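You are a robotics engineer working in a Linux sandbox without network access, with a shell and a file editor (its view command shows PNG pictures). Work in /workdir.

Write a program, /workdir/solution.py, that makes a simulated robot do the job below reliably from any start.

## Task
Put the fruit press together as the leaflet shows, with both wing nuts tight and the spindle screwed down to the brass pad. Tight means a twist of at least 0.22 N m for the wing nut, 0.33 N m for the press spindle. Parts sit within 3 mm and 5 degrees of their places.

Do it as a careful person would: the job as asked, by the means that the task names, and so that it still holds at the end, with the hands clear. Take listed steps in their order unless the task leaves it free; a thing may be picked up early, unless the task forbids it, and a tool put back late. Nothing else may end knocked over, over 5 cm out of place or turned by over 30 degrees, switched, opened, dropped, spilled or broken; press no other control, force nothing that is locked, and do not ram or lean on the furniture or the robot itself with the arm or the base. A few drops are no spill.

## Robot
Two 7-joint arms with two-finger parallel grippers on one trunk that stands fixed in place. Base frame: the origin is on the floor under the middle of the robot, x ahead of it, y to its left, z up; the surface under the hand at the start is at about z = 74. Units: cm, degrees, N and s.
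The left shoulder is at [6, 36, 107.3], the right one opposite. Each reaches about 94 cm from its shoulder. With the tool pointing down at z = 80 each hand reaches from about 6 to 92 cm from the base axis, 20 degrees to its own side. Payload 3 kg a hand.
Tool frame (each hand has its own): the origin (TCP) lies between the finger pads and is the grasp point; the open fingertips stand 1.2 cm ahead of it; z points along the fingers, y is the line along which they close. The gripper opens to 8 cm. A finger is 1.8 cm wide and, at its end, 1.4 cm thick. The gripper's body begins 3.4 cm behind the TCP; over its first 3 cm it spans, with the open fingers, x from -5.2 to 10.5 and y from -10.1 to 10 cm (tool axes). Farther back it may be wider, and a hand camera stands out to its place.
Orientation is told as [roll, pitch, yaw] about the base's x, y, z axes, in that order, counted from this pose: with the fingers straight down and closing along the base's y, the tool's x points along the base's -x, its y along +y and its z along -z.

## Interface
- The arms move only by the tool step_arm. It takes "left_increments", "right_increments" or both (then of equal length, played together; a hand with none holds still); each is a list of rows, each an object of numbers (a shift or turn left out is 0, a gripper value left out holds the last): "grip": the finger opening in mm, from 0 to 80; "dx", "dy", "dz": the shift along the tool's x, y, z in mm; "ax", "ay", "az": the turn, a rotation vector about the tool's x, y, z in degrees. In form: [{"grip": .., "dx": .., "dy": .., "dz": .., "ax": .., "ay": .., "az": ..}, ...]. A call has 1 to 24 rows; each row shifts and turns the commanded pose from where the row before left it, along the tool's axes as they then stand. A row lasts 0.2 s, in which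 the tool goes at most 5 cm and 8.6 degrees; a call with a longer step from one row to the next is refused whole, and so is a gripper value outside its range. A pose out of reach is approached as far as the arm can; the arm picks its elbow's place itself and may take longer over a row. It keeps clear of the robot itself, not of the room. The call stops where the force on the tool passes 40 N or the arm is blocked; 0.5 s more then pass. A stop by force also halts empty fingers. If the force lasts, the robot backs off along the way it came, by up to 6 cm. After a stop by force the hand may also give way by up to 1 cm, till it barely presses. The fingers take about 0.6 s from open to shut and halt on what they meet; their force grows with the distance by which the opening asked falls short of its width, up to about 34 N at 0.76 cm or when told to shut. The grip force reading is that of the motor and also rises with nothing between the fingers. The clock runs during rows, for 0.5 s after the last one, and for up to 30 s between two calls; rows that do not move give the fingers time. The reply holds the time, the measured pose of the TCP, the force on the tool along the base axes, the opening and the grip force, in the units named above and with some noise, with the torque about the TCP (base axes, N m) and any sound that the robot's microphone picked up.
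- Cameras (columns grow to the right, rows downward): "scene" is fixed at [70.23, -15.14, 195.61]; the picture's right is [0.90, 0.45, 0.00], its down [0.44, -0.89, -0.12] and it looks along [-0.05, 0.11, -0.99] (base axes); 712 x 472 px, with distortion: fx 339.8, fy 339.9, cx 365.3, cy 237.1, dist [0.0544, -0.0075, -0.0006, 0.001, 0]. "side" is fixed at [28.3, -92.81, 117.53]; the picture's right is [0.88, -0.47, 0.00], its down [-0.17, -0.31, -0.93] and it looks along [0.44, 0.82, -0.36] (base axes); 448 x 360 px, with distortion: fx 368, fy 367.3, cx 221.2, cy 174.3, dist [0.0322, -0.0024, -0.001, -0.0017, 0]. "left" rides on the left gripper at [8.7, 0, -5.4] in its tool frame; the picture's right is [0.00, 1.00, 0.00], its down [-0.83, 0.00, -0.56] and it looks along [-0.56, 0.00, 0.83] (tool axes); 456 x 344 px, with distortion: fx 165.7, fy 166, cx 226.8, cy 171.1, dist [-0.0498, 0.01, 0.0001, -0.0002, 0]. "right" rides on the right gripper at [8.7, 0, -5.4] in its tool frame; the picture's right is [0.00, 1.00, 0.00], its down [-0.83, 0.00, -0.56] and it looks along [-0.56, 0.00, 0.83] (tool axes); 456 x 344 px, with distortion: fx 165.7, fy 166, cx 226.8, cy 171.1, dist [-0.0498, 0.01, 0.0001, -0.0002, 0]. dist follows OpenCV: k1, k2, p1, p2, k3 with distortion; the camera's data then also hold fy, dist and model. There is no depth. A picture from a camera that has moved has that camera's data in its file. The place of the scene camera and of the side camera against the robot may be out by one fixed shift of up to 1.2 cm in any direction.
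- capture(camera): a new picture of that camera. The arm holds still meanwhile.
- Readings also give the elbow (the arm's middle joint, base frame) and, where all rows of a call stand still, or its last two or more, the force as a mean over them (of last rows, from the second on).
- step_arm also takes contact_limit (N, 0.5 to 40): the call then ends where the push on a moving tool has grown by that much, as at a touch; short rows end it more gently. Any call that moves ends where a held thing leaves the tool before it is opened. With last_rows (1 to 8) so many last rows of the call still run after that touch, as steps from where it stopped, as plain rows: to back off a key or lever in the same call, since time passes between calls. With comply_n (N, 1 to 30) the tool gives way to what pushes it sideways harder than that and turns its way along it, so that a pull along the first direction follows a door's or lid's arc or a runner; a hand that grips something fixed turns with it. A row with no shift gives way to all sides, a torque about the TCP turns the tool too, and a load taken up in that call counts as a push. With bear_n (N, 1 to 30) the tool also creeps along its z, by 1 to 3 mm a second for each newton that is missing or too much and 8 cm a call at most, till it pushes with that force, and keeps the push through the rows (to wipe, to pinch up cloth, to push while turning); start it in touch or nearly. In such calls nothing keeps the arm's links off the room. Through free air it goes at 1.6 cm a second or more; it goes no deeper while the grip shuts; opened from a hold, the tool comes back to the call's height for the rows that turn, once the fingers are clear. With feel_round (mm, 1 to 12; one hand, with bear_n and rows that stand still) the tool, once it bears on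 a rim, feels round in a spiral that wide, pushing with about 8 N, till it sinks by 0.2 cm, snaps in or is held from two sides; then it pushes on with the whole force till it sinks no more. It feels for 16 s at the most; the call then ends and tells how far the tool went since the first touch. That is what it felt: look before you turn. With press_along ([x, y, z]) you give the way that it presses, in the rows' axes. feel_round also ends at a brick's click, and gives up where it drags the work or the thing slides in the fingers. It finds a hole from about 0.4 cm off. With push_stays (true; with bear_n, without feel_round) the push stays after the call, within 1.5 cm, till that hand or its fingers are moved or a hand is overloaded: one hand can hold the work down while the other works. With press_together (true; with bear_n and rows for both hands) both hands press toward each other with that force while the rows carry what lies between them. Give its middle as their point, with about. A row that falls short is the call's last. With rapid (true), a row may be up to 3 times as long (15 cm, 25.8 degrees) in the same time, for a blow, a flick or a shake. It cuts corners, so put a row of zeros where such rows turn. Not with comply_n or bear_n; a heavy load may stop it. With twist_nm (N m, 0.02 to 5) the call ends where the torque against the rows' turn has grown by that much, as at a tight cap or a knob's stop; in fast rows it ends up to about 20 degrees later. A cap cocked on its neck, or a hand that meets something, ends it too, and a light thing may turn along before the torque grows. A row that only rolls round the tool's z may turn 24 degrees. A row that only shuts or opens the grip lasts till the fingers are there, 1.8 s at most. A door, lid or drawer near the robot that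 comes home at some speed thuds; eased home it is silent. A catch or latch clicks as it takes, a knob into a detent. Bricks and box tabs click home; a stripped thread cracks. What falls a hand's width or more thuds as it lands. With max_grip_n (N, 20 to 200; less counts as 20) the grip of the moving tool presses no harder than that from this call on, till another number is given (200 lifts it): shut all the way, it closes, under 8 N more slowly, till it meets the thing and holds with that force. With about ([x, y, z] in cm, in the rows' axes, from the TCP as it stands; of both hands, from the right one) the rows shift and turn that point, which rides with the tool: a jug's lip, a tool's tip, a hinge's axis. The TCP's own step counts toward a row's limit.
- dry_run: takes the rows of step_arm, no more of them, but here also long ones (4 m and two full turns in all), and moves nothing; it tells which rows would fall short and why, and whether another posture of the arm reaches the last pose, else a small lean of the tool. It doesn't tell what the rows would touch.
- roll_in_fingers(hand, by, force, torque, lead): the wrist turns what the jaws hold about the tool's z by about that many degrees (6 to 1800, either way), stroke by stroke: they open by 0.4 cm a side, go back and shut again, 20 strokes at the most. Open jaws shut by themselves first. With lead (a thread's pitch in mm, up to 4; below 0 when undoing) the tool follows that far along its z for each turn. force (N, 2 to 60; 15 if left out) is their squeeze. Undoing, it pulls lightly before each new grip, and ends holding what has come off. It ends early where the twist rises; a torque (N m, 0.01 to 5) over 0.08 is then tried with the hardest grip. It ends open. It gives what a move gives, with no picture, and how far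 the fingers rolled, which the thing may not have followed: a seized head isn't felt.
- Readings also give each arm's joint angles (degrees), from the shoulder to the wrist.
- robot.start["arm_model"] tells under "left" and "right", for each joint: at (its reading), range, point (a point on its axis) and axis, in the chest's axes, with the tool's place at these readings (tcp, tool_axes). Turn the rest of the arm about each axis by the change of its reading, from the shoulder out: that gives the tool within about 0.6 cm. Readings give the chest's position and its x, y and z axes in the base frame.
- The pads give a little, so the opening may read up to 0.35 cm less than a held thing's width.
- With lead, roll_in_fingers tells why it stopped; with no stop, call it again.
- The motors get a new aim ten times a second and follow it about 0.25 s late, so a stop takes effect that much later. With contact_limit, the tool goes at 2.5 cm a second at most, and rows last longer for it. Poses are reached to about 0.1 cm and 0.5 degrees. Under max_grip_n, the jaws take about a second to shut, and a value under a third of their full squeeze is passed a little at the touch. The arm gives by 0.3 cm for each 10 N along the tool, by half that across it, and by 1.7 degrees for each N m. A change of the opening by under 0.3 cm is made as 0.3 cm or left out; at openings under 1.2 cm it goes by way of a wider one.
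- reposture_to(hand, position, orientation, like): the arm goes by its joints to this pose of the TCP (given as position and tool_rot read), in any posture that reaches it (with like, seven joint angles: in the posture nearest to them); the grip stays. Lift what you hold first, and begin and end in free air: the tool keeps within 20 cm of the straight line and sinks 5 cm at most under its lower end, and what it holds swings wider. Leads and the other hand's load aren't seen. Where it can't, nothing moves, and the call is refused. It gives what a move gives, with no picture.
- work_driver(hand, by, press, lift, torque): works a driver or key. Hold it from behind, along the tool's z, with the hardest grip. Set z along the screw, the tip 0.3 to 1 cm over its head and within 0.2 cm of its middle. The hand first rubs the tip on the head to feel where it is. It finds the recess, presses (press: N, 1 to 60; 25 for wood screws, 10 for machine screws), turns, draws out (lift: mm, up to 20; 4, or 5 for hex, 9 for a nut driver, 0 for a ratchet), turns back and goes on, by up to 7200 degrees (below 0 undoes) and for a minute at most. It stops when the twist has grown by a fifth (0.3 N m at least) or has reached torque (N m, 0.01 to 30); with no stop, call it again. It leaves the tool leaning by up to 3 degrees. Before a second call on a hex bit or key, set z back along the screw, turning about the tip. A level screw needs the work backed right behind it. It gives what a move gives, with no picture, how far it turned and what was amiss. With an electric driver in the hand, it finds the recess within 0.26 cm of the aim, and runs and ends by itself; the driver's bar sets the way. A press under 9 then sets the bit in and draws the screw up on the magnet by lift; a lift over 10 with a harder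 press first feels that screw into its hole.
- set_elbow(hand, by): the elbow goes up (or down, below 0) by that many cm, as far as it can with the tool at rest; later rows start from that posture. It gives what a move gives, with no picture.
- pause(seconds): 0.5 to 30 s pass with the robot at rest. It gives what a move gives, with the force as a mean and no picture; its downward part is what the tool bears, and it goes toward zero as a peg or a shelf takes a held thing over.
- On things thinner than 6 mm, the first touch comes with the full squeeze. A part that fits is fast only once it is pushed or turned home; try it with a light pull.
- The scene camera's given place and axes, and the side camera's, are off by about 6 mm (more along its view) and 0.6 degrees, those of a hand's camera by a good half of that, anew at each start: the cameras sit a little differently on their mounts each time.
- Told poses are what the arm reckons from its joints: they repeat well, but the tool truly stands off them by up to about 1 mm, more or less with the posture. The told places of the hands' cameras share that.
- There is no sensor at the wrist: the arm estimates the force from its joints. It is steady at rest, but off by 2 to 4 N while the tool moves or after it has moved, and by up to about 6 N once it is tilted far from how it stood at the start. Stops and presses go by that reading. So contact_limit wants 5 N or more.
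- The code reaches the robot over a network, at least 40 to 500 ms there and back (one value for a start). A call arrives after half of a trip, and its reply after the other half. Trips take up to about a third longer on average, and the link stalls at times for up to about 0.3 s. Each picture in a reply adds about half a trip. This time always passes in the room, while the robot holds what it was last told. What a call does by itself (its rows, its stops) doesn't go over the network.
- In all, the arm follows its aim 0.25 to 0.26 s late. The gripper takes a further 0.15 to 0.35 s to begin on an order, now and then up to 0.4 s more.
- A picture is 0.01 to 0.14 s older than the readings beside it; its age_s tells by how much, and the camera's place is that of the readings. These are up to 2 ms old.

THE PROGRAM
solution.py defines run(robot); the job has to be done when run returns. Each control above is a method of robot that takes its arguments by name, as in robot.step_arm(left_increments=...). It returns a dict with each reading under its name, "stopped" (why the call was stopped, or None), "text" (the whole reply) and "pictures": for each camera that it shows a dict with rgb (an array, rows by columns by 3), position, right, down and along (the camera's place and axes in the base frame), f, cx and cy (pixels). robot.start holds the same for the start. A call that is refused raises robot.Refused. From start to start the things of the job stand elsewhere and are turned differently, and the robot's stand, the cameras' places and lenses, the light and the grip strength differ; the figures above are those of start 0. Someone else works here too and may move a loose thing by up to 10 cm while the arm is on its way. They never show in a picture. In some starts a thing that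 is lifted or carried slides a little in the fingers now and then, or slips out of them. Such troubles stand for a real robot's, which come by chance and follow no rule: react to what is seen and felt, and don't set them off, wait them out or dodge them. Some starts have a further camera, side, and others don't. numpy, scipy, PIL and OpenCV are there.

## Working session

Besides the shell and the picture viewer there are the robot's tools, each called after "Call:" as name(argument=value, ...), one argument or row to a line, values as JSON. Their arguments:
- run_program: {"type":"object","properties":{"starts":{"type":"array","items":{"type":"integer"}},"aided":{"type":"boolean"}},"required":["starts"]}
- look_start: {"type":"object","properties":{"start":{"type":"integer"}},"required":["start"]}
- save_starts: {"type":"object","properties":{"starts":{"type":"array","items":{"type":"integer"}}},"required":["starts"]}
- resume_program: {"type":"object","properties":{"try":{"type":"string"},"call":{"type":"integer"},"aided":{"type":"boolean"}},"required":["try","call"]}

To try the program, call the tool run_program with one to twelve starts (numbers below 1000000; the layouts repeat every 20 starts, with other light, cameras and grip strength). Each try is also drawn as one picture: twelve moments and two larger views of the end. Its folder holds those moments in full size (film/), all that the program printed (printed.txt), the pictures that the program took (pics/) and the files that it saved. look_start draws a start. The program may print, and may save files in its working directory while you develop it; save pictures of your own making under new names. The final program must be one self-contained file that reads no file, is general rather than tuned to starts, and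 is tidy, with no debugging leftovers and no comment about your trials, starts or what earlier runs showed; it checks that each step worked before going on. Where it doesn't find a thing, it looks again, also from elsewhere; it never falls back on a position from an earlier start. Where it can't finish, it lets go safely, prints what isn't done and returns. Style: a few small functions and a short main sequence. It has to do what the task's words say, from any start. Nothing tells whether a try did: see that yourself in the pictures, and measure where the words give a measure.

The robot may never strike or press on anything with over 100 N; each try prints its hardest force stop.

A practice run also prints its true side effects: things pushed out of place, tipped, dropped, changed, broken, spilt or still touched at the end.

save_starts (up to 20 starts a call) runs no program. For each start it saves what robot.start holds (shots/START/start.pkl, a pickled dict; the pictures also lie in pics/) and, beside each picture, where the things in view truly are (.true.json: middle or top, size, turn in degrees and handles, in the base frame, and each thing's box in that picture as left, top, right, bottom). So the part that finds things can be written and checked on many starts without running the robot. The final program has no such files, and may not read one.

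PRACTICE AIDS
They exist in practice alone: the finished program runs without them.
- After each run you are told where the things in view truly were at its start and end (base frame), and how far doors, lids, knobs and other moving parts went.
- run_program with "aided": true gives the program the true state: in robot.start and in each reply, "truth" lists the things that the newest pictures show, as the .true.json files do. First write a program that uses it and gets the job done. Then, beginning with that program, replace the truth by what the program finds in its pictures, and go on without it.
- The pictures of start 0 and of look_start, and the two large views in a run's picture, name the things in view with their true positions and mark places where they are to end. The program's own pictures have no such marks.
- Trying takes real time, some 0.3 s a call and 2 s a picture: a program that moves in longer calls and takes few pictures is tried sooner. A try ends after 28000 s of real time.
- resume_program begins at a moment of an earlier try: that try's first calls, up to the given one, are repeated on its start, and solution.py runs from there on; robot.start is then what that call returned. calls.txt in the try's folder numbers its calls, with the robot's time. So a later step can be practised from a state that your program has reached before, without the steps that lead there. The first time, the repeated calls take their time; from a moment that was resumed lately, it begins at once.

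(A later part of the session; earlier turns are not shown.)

```bash
cd /workdir; cat src/a_geom.py src/b_view.py
```

```text
"""Puts the fruit press together in the leaflet's order: ring, staves, hoop, ram, pad, crossbar, wing nuts, spindle.

The parts are found by their colours and placed by fitting their edges to the hand cameras' pictures.
Every step is checked; after a setback the hands are freed, fallen parts are picked up and the step is tried again.
"""
import collections
import contextlib
import copy
import functools
import heapq
import itertools

import cv2
import numpy as np
from scipy.ndimage import map_coordinates
from scipy.spatial import ConvexHull, cKDTree
from scipy.spatial.transform import Rotation


# ---------------------------------------------------------------- poses (cm, degrees)

def frame(at=(0, 0, 0), yaw=0.0, pitch=0.0, roll=0.0):
    pose = np.eye(4)
    pose[:3, :3] = Rotation.from_euler("xyz", [roll, pitch, yaw], degrees=True).as_matrix()
    pose[:3, 3] = at
    return pose


def shift(x=0.0, y=0.0, z=0.0):
    pose = np.eye(4)
    pose[:3, 3] = x, y, z
    return pose


def nudge(six):
    """The pose that a shift and a rotation vector describe."""
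    pose = shift(*six[:3])
    pose[:3, :3] = cv2.Rodrigues(np.radians(np.array(six[3:6], float)))[0]
    return pose


def up(pose, height):
    return shift(z=height) @ pose


def offset(a, b):
    """Shift and rotation vector from pose a to pose b, in the axes of a."""
    step = inv(a) @ b
    return np.r_[step[:3, 3], Rotation.from_matrix(step[:3, :3]).as_rotvec(degrees=True)]


def carry(pose, points):
    return np.asarray(points, float) @ pose[:3, :3].T + pose[:3, 3]


def heading(pose):
    return np.degrees(np.arctan2(pose[1, 0] - pose[0, 1], pose[0, 0] + pose[1, 1]))


def bearing(way):
    return np.degrees(np.arctan2(way[1], way[0]))


def lean(pose):
    return np.degrees(np.arccos(np.clip(pose[2, 2], -1, 1)))


def level(pose):
    return frame(pose[:3, 3], heading(pose))


def unrolled(pose):
    """A lying thing's pose, rolled about its z until its y is level."""
    return pose @ frame(yaw=np.degrees(np.arctan2(pose[2, 1], pose[2, 0])))


def apart(a, b):
    return norm(a[:3, 3] - b[:3, 3])


def wrap(angle, period=360.0):
    return (angle + period / 2) % period - period / 2


def polar(radius, angle, z=0.0):
    return np.array([radius * np.cos(np.radians(angle)), radius * np.sin(np.radians(angle)), z])


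inv, norm = np.linalg.inv, np.linalg.norm
DOWN = np.diag([-1.0, 1.0, -1.0, 1.0])


def tool(at, yaw=0.0, pitch=0.0):
    """A hand that points down; a positive pitch raises its camera."""
    return frame(at, yaw, pitch) @ DOWN


# ---------------------------------------------------------------- solids

def line(a, b, gap=0.3):
    """Points and directions along a straight edge, clear of its ends."""
    length = norm(np.subtract(b, a))
    trim = min(0.25, 0.3 * length) / length
    along = np.linspace(trim, 1 - trim, max(3, int(length / gap)))[:, None]
    return np.hstack([a + along * np.subtract(b, a), np.subtract(b, a) / length + 0 * along])


def circle(radius, at=(0, 0, 0), gap=0.3):
    angle = np.linspace(0, 2 * np.pi, max(20, int(2 * np.pi * radius / gap)), endpoint=False)
    c, s = np.cos(angle), np.sin(angle)
    return np.c_[at + radius * np.c_[c, s, 0 * c], -s, c, 0 * c]


def rectangle(x, y, pose):
    corners = carry(pose, np.array([(-1, -1, 0), (1, -1, 0), (1, 1, 0), (-1, 1, 0)]) * [x / 2, y / 2, 0])
    return np.vstack([line(corners[k - 1], corners[k]) for k in range(4)])


def slab(start, way, half):
    """Where rays enter and leave the layers between -half and half."""
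    way = np.where(abs(way) < 1e-9, 1e-9, way)
    a, b = (-half - start) / way, (half - start) / way
    return np.minimum(a, b), np.maximum(a, b)


def outside(excess):
    return norm(np.maximum(excess, 0), axis=1) + np.minimum(excess.max(1), 0)


class Box:
    def __init__(self, x, y, z, pose=np.eye(4)):
        spans = np.sort(np.array([s if np.ndim(s) else (-s / 2, s / 2) for s in (x, y, z)], float))
        self.pose = pose @ shift(*spans.mean(1))
        self.back = inv(self.pose)
        self.half = np.diff(spans)[:, 0] / 2

    def skin(self):
        axes = [np.linspace(-h, h, 2 + int(2 * h / 0.9)) for h in self.half]
        grid = np.stack(np.meshgrid(*axes), -1).reshape(-1, 3)
        return grid[(abs(grid) > self.half - 1e-6).any(1)]

    def distance(self, points):
        return outside(abs(points) - self.half)

    def hides(self, points, eye, grow):
        enter, leave = slab(points, eye - points, self.half + grow)
        return np.maximum(enter.max(1), 0) < np.minimum(leave.min(1), 1)

    def outline(self, eye):
        edges = [np.zeros((0, 6))]
        for k, a, b in itertools.product(range(3), (-1, 1), (-1, 1)):
            i, j = (k + 1) % 3, (k + 2) % 3
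            if (a * eye[i] > self.half[i]) != (b * eye[j] > self.half[j]):
                ends = np.tile(self.half, (2, 1))
                ends[:, i], ends[:, j], ends[0, k] = a * self.half[i], b * self.half[j], -self.half[k]
                edges.append(line(*ends))
        return np.vstack(edges)


class Tube:
    def __init__(self, radius, z, bore=0.0, pose=np.eye(4)):
        self.pose = pose @ shift(z=np.mean(z))
        self.back = inv(self.pose)
        self.radius, self.bore, self.half = radius, bore, (z[1] - z[0]) / 2

    def skin(self):
        levels = np.linspace(-self.half, self.half, 2 + int(2 * self.half / 0.9))
        return np.vstack([circle(r, (0, 0, z), 0.9)[:, :3] for z in levels for r in {self.radius, self.bore or self.radius}])

    def distance(self, points):
        r = norm(points[:, :2], axis=1)
        radial = np.maximum(r - self.radius, self.bore - r) if self.bore else r - self.radius
        return outside(np.c_[radial, abs(points[:, 2]) - self.half])

    def hides(self, points, eye, grow):
        way = eye - points
        a = (way[:, :2] ** 2).sum(1) + 1e-12
        middle = -(points[:, :2] * way[:, :2]).sum(1) / a
        miss = ((points[:, :2] + middle[:, None] * way[:, :2]) ** 2).sum(1)
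        outer, inner = (np.sqrt(np.maximum(max(r, 0) ** 2 - miss, 0) / a) for r in (self.radius + grow, self.bore - grow))
        enter, leave = slab(points[:, 2], way[:, 2], self.half + grow)
        enter, leave = np.maximum(np.maximum(enter, 0), middle - outer), np.minimum(np.minimum(leave, 1), middle + outer)
        return (enter < leave) & ~((enter > middle - inner) & (leave < middle + inner))

    def outline(self, eye):
        edges = [np.zeros((0, 6))]
        for end, (radius, side) in itertools.product((-1, 1), ((self.radius, 1), (self.bore, -1))):
            if radius:
                rim = circle(radius, (0, 0, end * self.half))
                wall_seen = side * ((eye - rim[:, :3])[:, :2] * rim[:, :2]).sum(1) > 0
                edges.append(rim[wall_seen != (end * eye[2] > self.half)])
        if norm(eye[:2]) > self.radius:
            for side in (-1, 1):
                angle = bearing(eye) + side * np.degrees(np.arccos(self.radius / norm(eye[:2])))
                edges.append(line(polar(self.radius, angle, -self.half), polar(self.radius, angle, self.half)))
        return np.vstack(edges)


class Shape:
    """Solids, and the rims of the dark holes in their upper faces."""

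    def __init__(self, solids, holes=(), drawn=None):
        self.solids, self.drawn = solids, solids[:drawn]
        self.holes = np.vstack([np.zeros((0, 6)), *holes])
        self.skin = np.vstack([carry(s.pose, s.skin()) for s in solids])
        self.low, self.high = self.skin.min(0), self.skin.max(0)
        self.middle = (self.low + self.high) / 2

    def distance(self, points):
        return np.min([s.distance(carry(s.back, points)) for s in self.solids], axis=0)

    def hides(self, points, eye, grow):
        return np.any([s.hides(carry(s.back, points), carry(s.back, eye), grow) for s in self.solids], axis=0)

    def edges(self, eye):
        """The edges seen from an eye: rows of point, direction and a flag for the rim of a hole."""
        facing = eye[2] - self.holes[:, 2] > 0.15 * norm(eye - self.holes[:, :3], axis=1)
        rows = [np.c_[self.holes, np.ones(len(self.holes))][facing]]
        for solid in self.drawn:
            edge = solid.outline(carry(solid.back, eye))
            rows.append(np.c_[carry(solid.pose, edge[:, :3]), edge[:, 3:] @ solid.pose[:3, :3].T, np.zeros(len(edge))])
        rows = np.vstack(rows)
        return rows[~self.hides(rows[:, :3], eye, -0.02)]


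class Backdrop(Shape):
    """A thing that also blots out the edges in front of it, being of the same colour."""

    def hides(self, points, eye, grow):
        return super().hides(3 * points - 2 * eye, eye, grow)


def joined(parts):
    """One shape from several (shape, pose) pairs."""
    solids, holes = [], []
    for shape, pose in parts:
        holes.append(np.c_[carry(pose, shape.holes[:, :3]), shape.holes[:, 3:] @ pose[:3, :3].T])
        for solid in map(copy.copy, shape.drawn):
            solid.pose, solid.back = pose @ solid.pose, inv(pose @ solid.pose)
            solids.append(solid)
    return Shape(solids, holes)


# ---------------------------------------------------------------- the parts, each with its origin under its middle

TABLE = 74.0
ROD, FLOOR, SHOULDER, ROD_TOP = 9.2, 3.0, 15.2, 17.8
RODS = [shift(x=side * ROD) for side in (1, -1)]
SOCKETS = [frame(polar(6.0, angle, 0.4), angle - 90) for angle in range(15, 360, 30)]
SLOTS = [shift(4.6 * (k - 2.5), row, 0.6) for row in (3, -3) for k in range(6)]
ACROSS = frame(roll=90)

PAN = Shape([Tube(11.97, (2.5, 4.38), 11.5)]
            + [Tube(0.7, (FLOOR + 3, SHOULDER), pose=rod) for rod in RODS]
            + [Tube(0.4, (SHOULDER, ROD_TOP), pose=rod) for rod in RODS]
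            + [Tube(0.7, (FLOOR, FLOOR + 3), pose=rod) for rod in RODS] + [Tube(11.5, (2.4, FLOOR))]
            + [Box(2.4, (side * 12, side * 14.3), (2.5, 4.0)) for side in (1, -1)], drawn=5)
RIM, POSTS = Shape(PAN.solids[:1]), Shape(PAN.solids[1:5])
TIPS = Shape([Tube(0.76, (SHOULDER - 0.11, SHOULDER - 0.1), pose=rod) for rod in RODS] + PAN.solids[3:5], drawn=2)
RING = Shape([Tube(7.24, (0, 2.0), 5.08)] + [Tube(1.4, (0, 0.8), 0.8, rod) for rod in RODS],
             [rectangle(2.48, 1.08, socket @ shift(z=1.6)) for socket in SOCKETS])
RACK = Shape([Box(27.85, 9.93, (0, 2.6))], [rectangle(2.65, 1.25, slot @ shift(z=2.0)) for slot in SLOTS])
STAVE = Shape([Box(2.32, 0.98, (0, 9.96))])
HOOP = Shape([Tube(7.14, (0, 1.43), 5.05)])
RAM = Shape([Tube(4.81, (0, 1.78)), Tube(1.9, (1.8, 10.8))], [circle(1.24, (0, 0, 10.8), 0.2)])
PAD = Shape([Tube(1.18, (0, 1.52))])
BAR = Shape([Box(22.0, 3.2, (0, 1.6))],
            [circle(0.7, (0, 0, 1.6), 0.15)] + [circle(0.47, (side * ROD, 0, 1.6)) for side in (1, -1)])
NUT = Shape([Tube(0.88, (0, 1.2))] + [Tube(0.63, (-0.17, 0.17), pose=shift(side * 1.44, 0, 1.39) @ ACROSS) for side in (1, -1)],
            [circle(0.41, (0, 0, 1.2))])
BLOCK = Shape([Box(6.0, 6.0, (0, 3.6))], [circle(0.8, (0, 0, 3.6), 0.15)])
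SPINDLE = Shape([Tube(0.72, (-4.93, 4.93), pose=shift(z=7.55) @ ACROSS), Tube(1.19, (6.5, 8.57)), Tube(0.66, (0.6, 6.5)),
                 Tube(0.5, (0, 0.6))])
LYING = frame((7.52, 0, 0.59), pitch=-84.8)
LEAFLET = Shape([Box((0, 1), 42, (0, 33), frame(pitch=28)), Box((0, 16), 42, (0, 0.5))])

PALM = Shape([Box(4.4, 20.4, (-7, -3.4)), Box(6.4, 20.4, (-11.5, -7)), Box((-5.2, -2), 3.2, (-8.6, -4.2)),
              Box((7.8, 11.3), 2.8, (-8.2, -4.2)), Box((2, 8), 1.2, (-9.5, -6.5)), Tube(4.5, (-22, -11.5)),
              Box((-2, 7), (-9, 0), (-16, -11.5)), Tube(5.5, (-29, -22))])
FOREARM = Shape([Tube(5.6, (-12, 12)), Box((0, 20), 9, 22)])


@functools.lru_cache
def fingers(opening):
    layers = ((1.8, 0, 1.4, -0.7, 1.2), (2.1, 0.6, 2.2, -1.9, -0.7), (2.1, 0.6, 2.7, -3.5, -1.9))
    return Shape([Box(width, (side * (opening / 2 + inner), side * (opening / 2 + outer)), (back, front))
                  for side in (1, -1) for width, inner, outer, back, front in layers])


# ---------------------------------------------------------------- pictures

MOUNT = np.array([[0, -0.8273, -0.5618, 8.65], [1, 0, 0, 0], [0, -0.5618, 0.8273, -5.35], [0, 0, 0, 1.0]])


class View:
    """One picture, with the camera that took it."""

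    def __init__(self, picture, arm=None):
        self.arm, self.told = arm, np.eye(4)
        self.raw = picture, arm and (arm.pose.copy(), arm.opening, arm.side)  # dev
        axes = np.array([picture[key] for key in ("right", "down", "along")], float).T
        self.told[:3, :3], self.told[:3, 3] = Rotation.from_matrix(axes).as_matrix(), picture["position"]
        self.focal = np.array([picture["f"], picture.get("fy", picture["f"])])
        self.centre = np.array([picture["cx"], picture["cy"]])
        self.dist = np.array(picture.get("dist", np.zeros(5)), float)
        self.rgb = np.asarray(picture["rgb"], np.float32)
        self.soft = cv2.GaussianBlur(self.rgb, (0, 0), 0.5)
        self.light = cv2.GaussianBlur((self.rgb / 255) ** 2.2, (0, 0), 0.5)
        self.hand = arm.pose.copy() if arm else None
        self.jaws = fingers(arm.opening) if arm else None

    @property
    def camera(self):
        return self.told @ self.arm.skew if self.arm else self.told

    def pixels(self, points, camera=None):
        seen = carry(inv(self.camera if camera is None else camera), points)
        x, y = (seen[:, :2] / np.maximum(seen[:, 2:], 0.5)).T
        r, (k1, k2, p1, p2, k3) = np.minimum(x * x + y * y, 4.0), self.dist
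        gain = 1 + r * (k1 + r * (k2 + r * k3))
        bent = np.c_[x * gain + 2 * p1 * x * y + p2 * (r + 2 * x * x), y * gain + p1 * (r + 2 * y * y) + 2 * p2 * x * y]
        return bent * self.focal + self.centre

    def shows(self, points, others=()):
        """Which points lie in the picture, behind neither the hand nor the other (shape, pose) pairs."""
        eye, pixels = self.camera[:3, 3], self.pixels(points)
        shown = ((pixels > 4) & (pixels < np.array(self.rgb.shape[1::-1]) - 5)).all(1)
        shown &= carry(inv(self.camera), points)[:, 2] > 1
        if self.arm:
            way = carry(inv(self.hand), points) - carry(inv(self.hand), eye)
            shown &= way[:, 2] > -0.36 * way[:, 0]
            others = [*others, (self.jaws, self.hand)]
        for shape, pose in others:
            shown &= ~shape.hides(carry(inv(pose), points), carry(inv(pose), eye), 0.15)
        return shown

    def profiles(self, image, pixels, normals, steps):
        side = np.c_[-normals[:, 1], normals[:, 0]]
        spots = (pixels[:, None, None] + steps[:, None, None] * normals[:, None, None]
                 + np.array([-0.8, 0, 0.8])[:, None] * side[:, None, None])
        return np.stack([map_coordinates(image[..., k], [spots[..., 1], spots[..., 0]], order=1, mode="nearest").mean(2)
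                         for k in range(3)], -1)

    def snap(self, pixels, normals, dark, reach):
        """How far along its normal each point's nearest clear edge lies, and how strong it is."""
        steps = np.arange(-reach - 1.25, reach + 1.3, 0.25)
        profile = self.profiles(self.soft, pixels, normals, steps)
        change = profile[:, 6:] - profile[:, :-6]
        bright = (profile[:, 6:] + profile[:, :-6]).mean(2) / 2
        slope = np.where(dark[:, None], change.sum(2) / np.sqrt(3), norm(change, axis=2)) * np.sqrt(100 / (bright + 20))
        peak = (slope[:, 1:-1] >= slope[:, :-2]) & (slope[:, 1:-1] >= slope[:, 2:])
        score = np.where(peak, slope[:, 1:-1] * np.exp(-0.5 * (steps[4:-4] / reach) ** 2), 0)
        found = steps[4:-4][score.argmax(1)]
        steps = np.arange(-1.75, 1.8, 0.25)
        profile = self.profiles(self.light, pixels + found[:, None] * normals, normals, steps)
        slope = (np.diff(profile, axis=1) * (profile[:, -4] - profile[:, 3])[:, None]).sum(2)
        slope = np.maximum(slope - 0.3 * slope.max(1, keepdims=True), 0) + 1e-12
        return found + slope @ (steps[1:] - 0.125) / slope.sum(1), score.max(1)

    def match(self, shape, pose, reach, others):
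        """The shape's visible edge points, their normals in the picture, and where and how clearly they show."""
        edges = shape.edges(carry(inv(pose), self.camera[:3, 3]))
        edges = edges[self.shows(carry(pose, edges[:, :3]), others)]
        pixels = self.pixels(carry(pose, edges[:, :3]))
        along = self.pixels(carry(pose, edges[:, :3] + 0.01 * edges[:, 3:6])) - pixels
        normals = np.c_[-along[:, 1], along[:, 0]] / norm(along, axis=1)[:, None]
        found, strength = self.snap(pixels, normals, edges[:, 6] > 0, reach)
        weight = np.clip((strength - 6) / 20, 0, 1) * np.where(edges[:, 6] > 0, 1.5, 1.0)
        return edges[:, :3], normals, pixels + found[:, None] * normals, weight


def solve(misfit, weight, start, spread, tolerance):
    """Robust Gauss-Newton steps, with the unknowns drawn toward zero within their spread."""
    x, free = start.copy(), np.flatnonzero(spread)
    error = misfit(x)
    slope = np.stack([(misfit(x + 1e-3 * np.eye(len(x))[k]) - error) / 1e-3 for k in free], 1)
    for widen in (3, 2, 1, 1, 1):
        now = error + slope @ (x - start)[free]
        trust = weight / (1 + (now / (tolerance * widen)) ** 2) / (2.5 * tolerance) ** 2
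        stiffness = slope.T * trust @ slope + np.diag(spread[free] ** -2.0)
        x[free] -= np.linalg.solve(stiffness, slope.T @ (trust * now) + x[free] / spread[free] ** 2)
    return x


STANDING = (1.5, 1.5, 0.04, 0, 0, 10)
SKEW = (0.4, 0.4, 0.4, 0.5, 0.5, 0.5)


def fit(shape, guess, views, spread=STANDING, reach=5, others=(), calibrate=False, pivot=None):
    """The pose at which the shape's edges meet those in the views, and the share of them that does.
    The spread counts in the axes of the pivot. With calibrate, the camera's error on its mount is found as well."""
    arm, x = views[0].arm, np.zeros(12)
    pivot = guess if pivot is None else pivot
    rest = inv(pivot) @ guess
    spread = np.r_[spread, np.multiply(SKEW, calibrate)].astype(float)
    if calibrate:
        x[6:] = offset(np.eye(4), arm.skew)
    for radius in [*np.geomspace(reach, 1.5, 2 + int(reach / 1.3)), 1.5]:
        matches = [view.match(shape, pivot @ nudge(x) @ rest, radius, others) for view in views]
        weight = np.concatenate([match[3] for match in matches])
        if (weight > 0).sum() < 8:
            return guess, 0.0

        def misfit(x):
            pose, skew = pivot @ nudge(x) @ rest, nudge(x[6:])
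            cameras = [view.told @ skew if calibrate else view.camera for view in views]
            return np.concatenate([((view.pixels(carry(pose, points), camera) - found) * normals).sum(1)
                                   for view, camera, (points, normals, found, _) in zip(views, cameras, matches)])

        x = solve(misfit, weight, x, spread, max(0.25, radius / 5))
        if calibrate:
            arm.skew = nudge(x[6:])
    return pivot @ nudge(x) @ rest, np.mean((abs(misfit(x)) < 0.8) & (weight > 0.1))


def best(results):
    """Of several poses with their scores, the best."""
    return max(results, key=lambda result: result[1], default=(None, 0))


def outdoes(shape, pose, rival, view, others):
    """Whether a picture bears out a pose far better than a rival, at those edges where the two differ."""
    def share(pose, rival):
        points, normals, found, weight = view.match(shape, pose, 1.5, others)
        pixels = view.pixels(carry(pose, points))
        own = abs(((view.pixels(carry(rival, points)) - pixels) * normals).sum(1)) > 1.3
        shown = (abs(((found - pixels) * normals).sum(1)) < 0.8) & (weight > 0.1)
        return (shown[own].sum() + 1) / (own.sum() + 2)

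    return share(pose, rival) > share(rival, pose) + 0.5
```

```bash
cd /workdir; cat src/b_wplan.py src/b_xcloud.py src/c_arm.py
```

```text
# ---------------------------------------------------------------- finding things by their colours

CELL = 1 / 3


def ramp(value, low, high):
    return np.clip((value - low) / (high - low), 0, 1)


def table_colour(view):
    grid = np.mgrid[25:105:1.5, -65:65:1.5, TABLE:TABLE + 1].reshape(3, -1).T
    u, v = view.pixels(grid[view.shows(grid)]).astype(int).T
    colours = np.vstack([view.soft[v, u], view.soft[-8, ::40]])
    grey = colours[(np.ptp(colours, axis=1) < 0.2 * colours.max(1)) & (colours.max(1) > 90)]
    return np.median(grey if len(grey) else colours, axis=0)


def tones(rgb, table):
    """How much each cell looks like each of the materials."""
    r, g, b = np.moveaxis(np.log((rgb + 8) / (table + 8)), -1, 0).astype(np.float32)
    red, brass = ramp(r - 2 * g + b, 0.2, 0.45), ramp(g - b - 1.6 * (r - g), 0.1, 0.28)
    wood = ramp(g - b, 0.05, 0.12) * ramp(r - g, 0.03, 0.08) * (1 - red) * (1 - brass)
    tinted = np.maximum(np.maximum(red, brass), wood)
    around = cv2.medianBlur(np.clip(160 + 100 * g, 0, 255).astype(np.uint8), 19) / np.float32(100) - 1.6
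    odd = ramp(abs(g - around), 0.05, 0.25)
    pit = cv2.morphologyEx(g, cv2.MORPH_BLACKHAT, cv2.getStructuringElement(cv2.MORPH_ELLIPSE, (5, 5)))
    return dict(red=red, brass=brass, wood=wood, oak=wood * ramp(r - b, 0.3, 0.4), tinted=tinted, steel=odd * (1 - tinted),
                pale=np.maximum(wood * ramp(r, -0.2, 0), ramp(r, 0.1, 0.25) * ramp(r - b, 0.03, 0.1) * (1 - red)),
                hole=ramp(pit, 0.05, 0.5), dark=ramp(-r, 0.35, 0.65) * (1 - ramp(r - g, 0.12, 0.25)),
                bare=(1 - odd) * (1 - tinted) * (1 - ramp(abs(g + 0.05), 0.25, 0.45)) * (1 - ramp(g - r, 0.05, 0.12)))


class Plan:
    """What several views show of a stretch of the table, as seen from straight above at any height."""

    def __init__(self, views, middle, half):
        self.views, self.tables, self.layers = views, [table_colour(view) for view in views], {}
        self.corner = np.subtract(middle[:2], half)
        self.count = (2 * np.broadcast_to(half, 2)).astype(int)
        self.cells = np.moveaxis(np.indices(3 * self.count), 0, -1) * CELL + self.corner

    def layer(self, z):
        if z not in self.layers:
            grid = np.mgrid[:self.count[0], :self.count[1], :1].reshape(3, -1).T + np.r_[self.corner + CELL, TABLE + z]
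            sums, total = {}, 1e-6
            for view, table in zip(self.views, self.tables):
                way = view.camera[:3, 3] - grid
                weight = view.shows(grid) * np.maximum(way[:, 2], 0) ** 2 / norm(way, axis=1) ** 4 * 1e3
                maps = np.c_[view.pixels(grid), weight].reshape(*self.count, 3).astype(np.float32)
                maps[..., 2] = cv2.erode(maps[..., 2], np.ones((2, 2)))
                u, v, weight = cv2.split(cv2.resize(maps, None, fx=3, fy=3))
                flattened = cv2.remap(view.soft, u, v, cv2.INTER_LINEAR, borderMode=cv2.BORDER_REPLICATE)
                for name, tone in tones(flattened, table).items():
                    sums[name] = sums.get(name, 0) + weight * tone
                total = total + weight
            self.layers[z] = {name: value / total for name, value in sums.items()}
        return self.layers[z]

    def score(self, marks, yaw):
        total = 0
        for tone, z, weight, points in marks:
            cells = np.round(carry(frame(yaw=yaw), points[:, :3])[:, :2] / CELL).astype(int)
            size = abs(cells).max()
            kernel = np.zeros((2 * size + 1,) * 2, np.float32)
            np.add.at(kernel, tuple((cells + size).T), weight / len(cells))
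            total = total + cv2.filter2D(self.layer(z)[tone], -1, kernel, borderType=cv2.BORDER_CONSTANT)
        return total

    def peaks(self, marks, yaws, handicap, count):
        """The places on the table where the marks fit best, given a handicap for each cell, and their scores."""
        scores = np.array([self.score(marks, yaw) for yaw in yaws]) - handicap
        for _ in range(count):
            k, i, j = np.unravel_index(scores.argmax(), scores.shape)
            yield frame((*self.cells[i, j], TABLE), yaws[k]), scores[k, i, j]
            scores[:, norm(self.cells - self.cells[i, j], axis=2) < 6] = -9


def rounds(*radii, at=(0, 0, 0)):
    return np.vstack([circle(radius, at, 0.7) for radius in radii])


def frames(*sizes):
    return np.vstack([rectangle(x, y, np.eye(4)) for x, y in sizes])


EYES = np.vstack([rounds(1.1, at=rod[:3, 3]) for rod in RODS])
FIGURES = {5.5: (2.9, (16, 4, -12)), 14.1: (7.5, (15.6, 5.5, -5, -15.2)), 22.4: (11.9, (15.6, 5.5, -5, -15.2))}
MARKS = {
    "leaflet": [("tinted", z, weight, np.vstack([rounds(*radii, at=(x, y, 0)) for y in row]))
                for z, (x, row) in FIGURES.items() for weight, radii in ((0.5, (0.5, 1.2)), (-0.5, (5,)))],
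    "pan": [("red", 3.6, 1, rounds(9.3, 10.3, 11.3)), ("red", 3.6, -1, rounds(13.2))],
    "ring": [("dark", 1.6, 0.7, rounds(5.6, 6.7)), ("dark", 0.8, 0.3, EYES), ("dark", 1.6, -1, rounds(2, 3.5, 11.8))],
    "rack": [("wood", 2.6, 1, frames((26.5, 8.6), (24, 2))), ("wood", 2.6, -0.6, frames((31, 12.5)))],
    "hoop": [("red", 1.6, 1, rounds(5.7, 6.5)), ("red", 1.6, -1, rounds(2, 4, 8.2))],
    "ram": [("wood", 1.6, 0.8, rounds(2.5, 4.2)), ("wood", 10.8, 0.2, rounds(1.5)), ("wood", 1.6, -0.8, rounds(6, 7)),
            ("dark", 3.6, -0.3, rounds(0.3))],
    "pad": [("brass", 1.6, 1, rounds(0.3, 0.7)), ("tinted", 0.8, -1, rounds(2.2, 2.8))],
    "bar": [("red", 1.6, 1, frames((21, 2.2))), ("red", 1.6, -1, frames((24, 5.4)))],
    "block": [("pale", 3.6, 0.7, frames((4.8, 4.8), (3.4, 3.4))), ("pale", 3.6, -0.4, rounds(0.3)),
              ("bare", 1.6, 0.3, frames((9, 9))), ("pale", 3.6, -0.3, frames((7.6, 7.6))), ("bare", 3.6, -0.4, rounds(0.3))],
    "spindle": [("dark", 8, 0.75, frames((0.6, 8.6))), ("dark", 8, 0.25, rounds(0.7)), ("dark", 8, -1, frames((4.4, 12)))],
    "nut": [("steel", 1.2, 0.3, rounds(0.7)), ("steel", 1.6, 0.2, line((-2, 0, 0), (2, 0, 0))), ("hole", 1.2, 0.4, rounds(0.1)),
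            ("hole", 1.2, -0.4, rounds(0.8)), ("bare", 1.2, 0.3, rounds(2.7, 3.3)), ("tinted", 1.2, -1, rounds(0.7, 1.6)),
            ("steel", 1.2, -0.6, rounds(2.7, 3.3)), ("dark", 1.2, -0.6, rounds(2.7))],
}
LYING_MARKS = [("dark", 1.6, 0.7, frames((0.6, 8.6))), ("steel", 0.8, 0.3, line((2, 0, 0), (7, 0, 0))),
               ("dark", 1.6, -0.7, frames((4.4, 12))), ("steel", 0.8, -0.3, line((-3, 0, 0), (-7, 0, 0)))]


# ---------------------------------------------------------------- finding a thing that lies anyhow

CUBE, CUBES = 0.4, (90, 90, 56)


class Cloud:
    """How much each small cube over a stretch of the table looks like a thing of that shape and tone.
    What the other things hide counts neither way, and what those of a like colour explain counts little."""

    def __init__(self, views, shape, tone, others, alike, middle):
        self.corner, self.shape, self.random = np.r_[middle[:2] - 18, TABLE - 1.4], shape, np.random.default_rng(0)
        cubes = np.indices(CUBES).reshape(3, -1).T * CUBE + self.corner
        votes = np.array([map_coordinates(tones(view.soft, table_colour(view))[tone], view.pixels(cubes).T[::-1], order=0)
                          for view in views])
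        likely = (votes.sum(0) > 1.3) & (cubes[:, 2] > TABLE)
        self.cubes, total, count = cubes[likely], 0, 0
        for view, vote in zip(views, votes[:, likely]):
            eye, shown = view.camera[:3, 3], view.shows(self.cubes, others)
            behind = eye + (self.cubes - eye) * (eye[2] - TABLE) / np.maximum(eye[2] - self.cubes[:, 2:], 0.1)
            total, count = total + shown * (vote * np.where(view.shows(behind, alike), 2, 1.15) - 1), count + shown
        self.values = np.where(count > 0, total / np.maximum(count, len(views) / 2), -0.5)
        self.volume = np.full(CUBES, -1.0)
        self.volume[likely.reshape(CUBES)] = self.values
        points = self.random.uniform(shape.low - 1.5, shape.high + 1.5, (20000, 3))
        depth = shape.distance(points)
        self.core, self.shell = points[depth < -0.1][:120], points[(depth > 0.9) & (depth < 1.5)][:120]

    def scores(self, poses):
        """For each pose, how well the cloud fills the shape and leaves its surroundings free."""
        def values(points):
            cells = (poses[:, :3, :3] @ points.T + poses[:, :3, 3:] - self.corner[:, None]) / CUBE
            return map_coordinates(self.volume, cells.swapaxes(0, 1), order=1, cval=-0.3)

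        return values(self.core).mean(1) - np.maximum(values(self.shell), 0).mean(1)

    def shaken(self, poses, size):
        """The poses, each turned and shifted at random about a point of the shape."""
        steps, pivots = np.tile(np.eye(4), (len(poses), 1, 1)), self.random.choice(self.core, len(poses))
        steps[:, :3, :3] = Rotation.from_rotvec(self.random.normal(0, 0.25 * size, (len(poses), 3))).as_matrix()
        steps[:, :3, 3] = self.random.normal(pivots, 0.5 * size) - (steps[:, :3, :3] @ pivots[..., None])[..., 0]
        return poses @ steps

    def candidates(self, steepest, count=10):
        """Poses that fit the cloud well, differ from each other and lean by no more than that angle."""
        def rated(poses):
            return np.where(poses[:, 2, 2] >= np.cos(np.radians(steepest)), self.scores(poses), -np.inf)

        if not len(self.values) or self.values.max() < 0.2:
            return []
        weights, poses = np.maximum(self.values, 0) ** 2, np.tile(np.eye(4), (8000, 1, 1))
        poses[:, :3, :3] = Rotation.from_quat(self.random.normal(size=(len(poses), 4))).as_matrix()
        poses[:, :3, 3] = (self.random.choice(self.cubes, len(poses), p=weights / weights.sum())
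                           - (poses[:, :3, :3] @ self.random.choice(self.core, len(poses))[..., None])[..., 0])
        poses = poses[np.argsort(-rated(poses))[:200]]
        scores = rated(poses)
        for size in np.geomspace(1.5, 0.15, 150):
            tried = self.shaken(poses, size)
            new = rated(tried)
            poses, scores = np.where((new > scores)[:, None, None], tried, poses), np.maximum(new, scores)
        found = []
        for pose in poses[np.argsort(-scores)]:
            if all(self.shape.distance(carry(inv(other) @ pose, self.shape.skin)).max() > 0.35 for other in found):
                found.append(pose)
            if len(found) == count:
                break
        return found


# ---------------------------------------------------------------- the arms

class Setback(Exception):
    """A step did not go as planned."""


class NoWay(Setback):
    """An arm cannot take a thing from where it is to where it should go."""


class OutOfReach(Setback):
    """A hand has come only near to where it should go."""


class Arm:
    def __init__(self, robot, side):
        self.robot, self.side, self.skew = robot, side, np.eye(4)
        self.sign = 1 if side == "left" else -1
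        self.shoulder = np.add(robot.start["chest position"], (6, 36 * self.sign, 0))
        self.read(robot.start)
        self.aim, self.settled = self.pose.copy(), 1
        self.load, self.held, self.knocked, self.busy, self.calibrated = None, None, False, True, False

    def read(self, reply):
        self.reply = reply
        roll, pitch, yaw = reply[self.side + "_tool_rot"]
        self.pose = frame(reply[self.side + "_position"], yaw, pitch, roll) @ DOWN
        self.opening = reply[self.side + "_opening"]
        self.force = np.array(reply[self.side + "_ft_force"], float)
        self.torque = np.array(reply[self.side + "_torque"], float)

    def order(self, control, **arguments):
        try:
            self.read(control(**arguments))
        except self.robot.Refused as refusal:
            raise Setback(f"the {self.side} arm refused a move ({refusal})")

    def send(self, rows, **options):
        """Plays rows and keeps track of the commanded pose. Tells why they stopped, or None."""
        for first in range(0, len(rows), 24):
            batch, before = rows[first:first + 24], self.pose
            self.order(self.robot.step_arm, **{self.side + "_increments": batch}, **options)
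            for row in batch:
                six = np.array([row.get(key, 0.0) for key in ("dx", "dy", "dz", "ax", "ay", "az")])
                self.aim = self.aim @ nudge(six / [10, 10, 10, 1, 1, 1])
            miss = offset(self.aim, self.pose)
            if self.reply["stopped"] or norm(miss[:3]) > 1.5 or norm(miss[3:]) > 5:
                self.aim, self.settled = self.pose.copy(), 1
            if self.reply["stopped"]: show(self, "  STOP")  # dev
            if self.load and self.opening < 0.3:
                thing, self.load = self.load, None
                thing.lose((before + self.pose)[:2, 3] / 2)
                raise Setback(f"the {thing.name} has slipped out of the fingers")
            if self.reply["stopped"]:
                return self.reply["stopped"]
        return None

    def rows(self, poses):
        rows, last = [], self.aim
        for pose in poses:
            six = offset(last, pose) * [10, 10, 10, 1, 1, 1]
            rows.append(dict(zip(("dx", "dy", "dz", "ax", "ay", "az"), map(float, six))))
            last = pose
        return rows

    def azimuth(self, pose):
        return bearing(pose[:3, 3] - self.shoulder)

    def angles(self, pose):
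        """The hand's tilt about the base's x and y, and its yaw in the turn that the wrist can take."""
        yaw = self.azimuth(pose) - 45 * self.sign + self.twist(pose)
        return np.r_[offset(np.eye(4), pose @ DOWN @ frame(yaw=-yaw))[3:5], yaw]

    def stretch(self, pose):
        """How far the wrist has to be from the shoulder, less what the arm can span."""
        way = carry(inv(pose), self.shoulder) + (0, 0, 20.7)
        return np.hypot(norm(way[:2]) - 8.8, way[2]) - 71.9

    def forearm(self, pose):
        """The forearm's pose for a hand's pose: at the wrist, with x toward the raised elbow and z along the wrist's hinge."""
        elbow = self.shoulder
        for _ in range(3):
            wrist = pose @ frame((0, 0, -20.7), bearing(carry(inv(pose), elbow))) @ shift(x=8.8)
            way = self.shoulder - wrist[:3, 3]
            rise = np.arcsin(way[2] / norm(way)) + np.arccos(min(1, (way @ way + 39.3 ** 2 - 32.6 ** 2) / (78.6 * norm(way))))
            elbow = wrist[:3, 3] + 39.3 * polar(np.cos(rise), bearing(way), np.sin(rise))
        hinge = wrist @ ACROSS
        return hinge @ frame(yaw=bearing(carry(inv(hinge), elbow)))

    def twist(self, pose):
        """How far the wrist is turned from the middle of its range."""
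        return wrap(heading(pose @ DOWN) - self.azimuth(pose) + 45 * self.sign)

    def within_reach(self, pose, spare=2.5):
        while self.stretch(pose) > -spare and norm(pose[:2, 3] - self.shoulder[:2]) > 30:
            pose = shift(*polar(-0.5, self.azimuth(pose))) @ pose
        while self.stretch(pose) < -50:
            pose = up(pose, 1)
        return pose

    def reaches(self, poses):
        """Asks the robot whether the hand could pass through these poses."""
        steps = [step for a, b in zip((self.aim, *poses), poses) for step in self.path(a, b)[::-12][::-1]]
        try:
            reply = self.robot.dry_run(**{self.side + "_increments": self.rows(steps[-24:])})
        except self.robot.Refused:
            return True
        if any("would fall short" in key for key in reply): print("dry", reply["text"][:300])  # dev
        return not any("would fall short" in key for key in reply)

    def path(self, start, end, pace=4.0):
        """Poses along a straight line, eased at both ends."""
        first, last = (np.r_[pose[:3, 3], self.angles(pose)] for pose in (start, end))
        change = last - first
        if norm(offset(start, end)[3:]) < 25:
            change[5] = wrap(change[5])
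        count = max(norm(change[:3]) / pace, (norm(change[3:5]) + abs(change[5])) / 8.3)
        weights = np.ones(1) if count < 0.5 else np.r_[0.5, np.ones(max(0, int(np.ceil(count)) - 1)), 0.5]
        stations = first + np.outer(np.cumsum(weights) / weights.sum(), change)
        return [nudge([*six[:5], 0]) @ frame(yaw=six[5]) @ DOWN for six in stations]

    def move(self, *poses, pace=4.0, grip=None, **options):
        steps = [step for a, b in zip((self.aim, *poses), poses) for step in self.path(a, b, pace)]
        rows = self.rows(steps)
        if grip is not None:
            rows[0]["grip"] = float(10 * grip)
        return self.send(rows, **options)

    def go(self, *poses, pace=4.0, grip=None):
        """A move through free air."""
        stopped = self.move(*poses, pace=pace, grip=grip)
        miss = offset(poses[-1], self.pose)
        if stopped:
            raise Setback(f"the {self.side} hand did not arrive ({stopped})")
        if norm(miss[:3]) > 0.6 or norm(miss[3:]) > 2.5:
            print("reach", six(self.pose @ DOWN), self.reply[self.side + "_joint angles"], miss)  # dev
            raise OutOfReach(f"the {self.side} hand does not reach its place")
        self.settled = min(self.settled + 1, 8)
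        self.aim = self.aim @ nudge(offset(self.aim, self.pose) / self.settled)

    def raise_elbow(self):
        """Undoes the elbow's slow drift to the side, which would wind the shoulder up to its end."""
        swing, lift, swivel = self.reply[self.side + "_joint angles"][:3]
        if self.load or lean(self.pose @ DOWN) > 35:
            return
        if max(abs(swivel), abs(swing + self.sign * self.azimuth(self.pose))) > 65 and self.pose[0, 3] < 72:
            self.unwind()
        elif abs(swivel) > 20 and abs(lift) > 12:
            self.order(self.robot.set_elbow, hand=self.side, by=20)
            self.aim, self.settled = self.pose.copy(), 1
            print("  elbow", swing, lift, swivel, self.reply[self.side + "_joint angles"][:3])  # dev

    def unwind(self):
        """Rises high over everything, and goes by the joints into a posture with the elbow up."""
        before = self.reply[self.side + "_joint angles"]  # dev
        self.move(up(self.aim, max(0, TABLE + 33 - self.aim[2, 3])))
        high = self.within_reach(tool((*self.pose[:2, 3], TABLE + 33), heading(self.pose @ DOWN)))
        like = [-self.sign * self.azimuth(high), -15, 0, 135, 0, 60, np.clip(self.sign * self.twist(high) - 45, -200, 110)]
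        self.order(self.robot.reposture_to, hand=self.side, position=high[:3, 3].tolist(),
                   orientation=[0, 0, float(heading(high @ DOWN))], like=list(map(float, like)))
        self.aim, self.settled = self.pose.copy(), 1
        print("  unwind", before, self.reply[self.side + "_joint angles"], six(self.pose @ DOWN), self.reply["stopped"])  # dev

    def grip(self, opening, **options):
        self.send([{"grip": float(10 * opening)}], **options)

    def look(self):
        self.send([{}])
        return View(self.robot.capture(camera=self.side)["pictures"][self.side], self)
```

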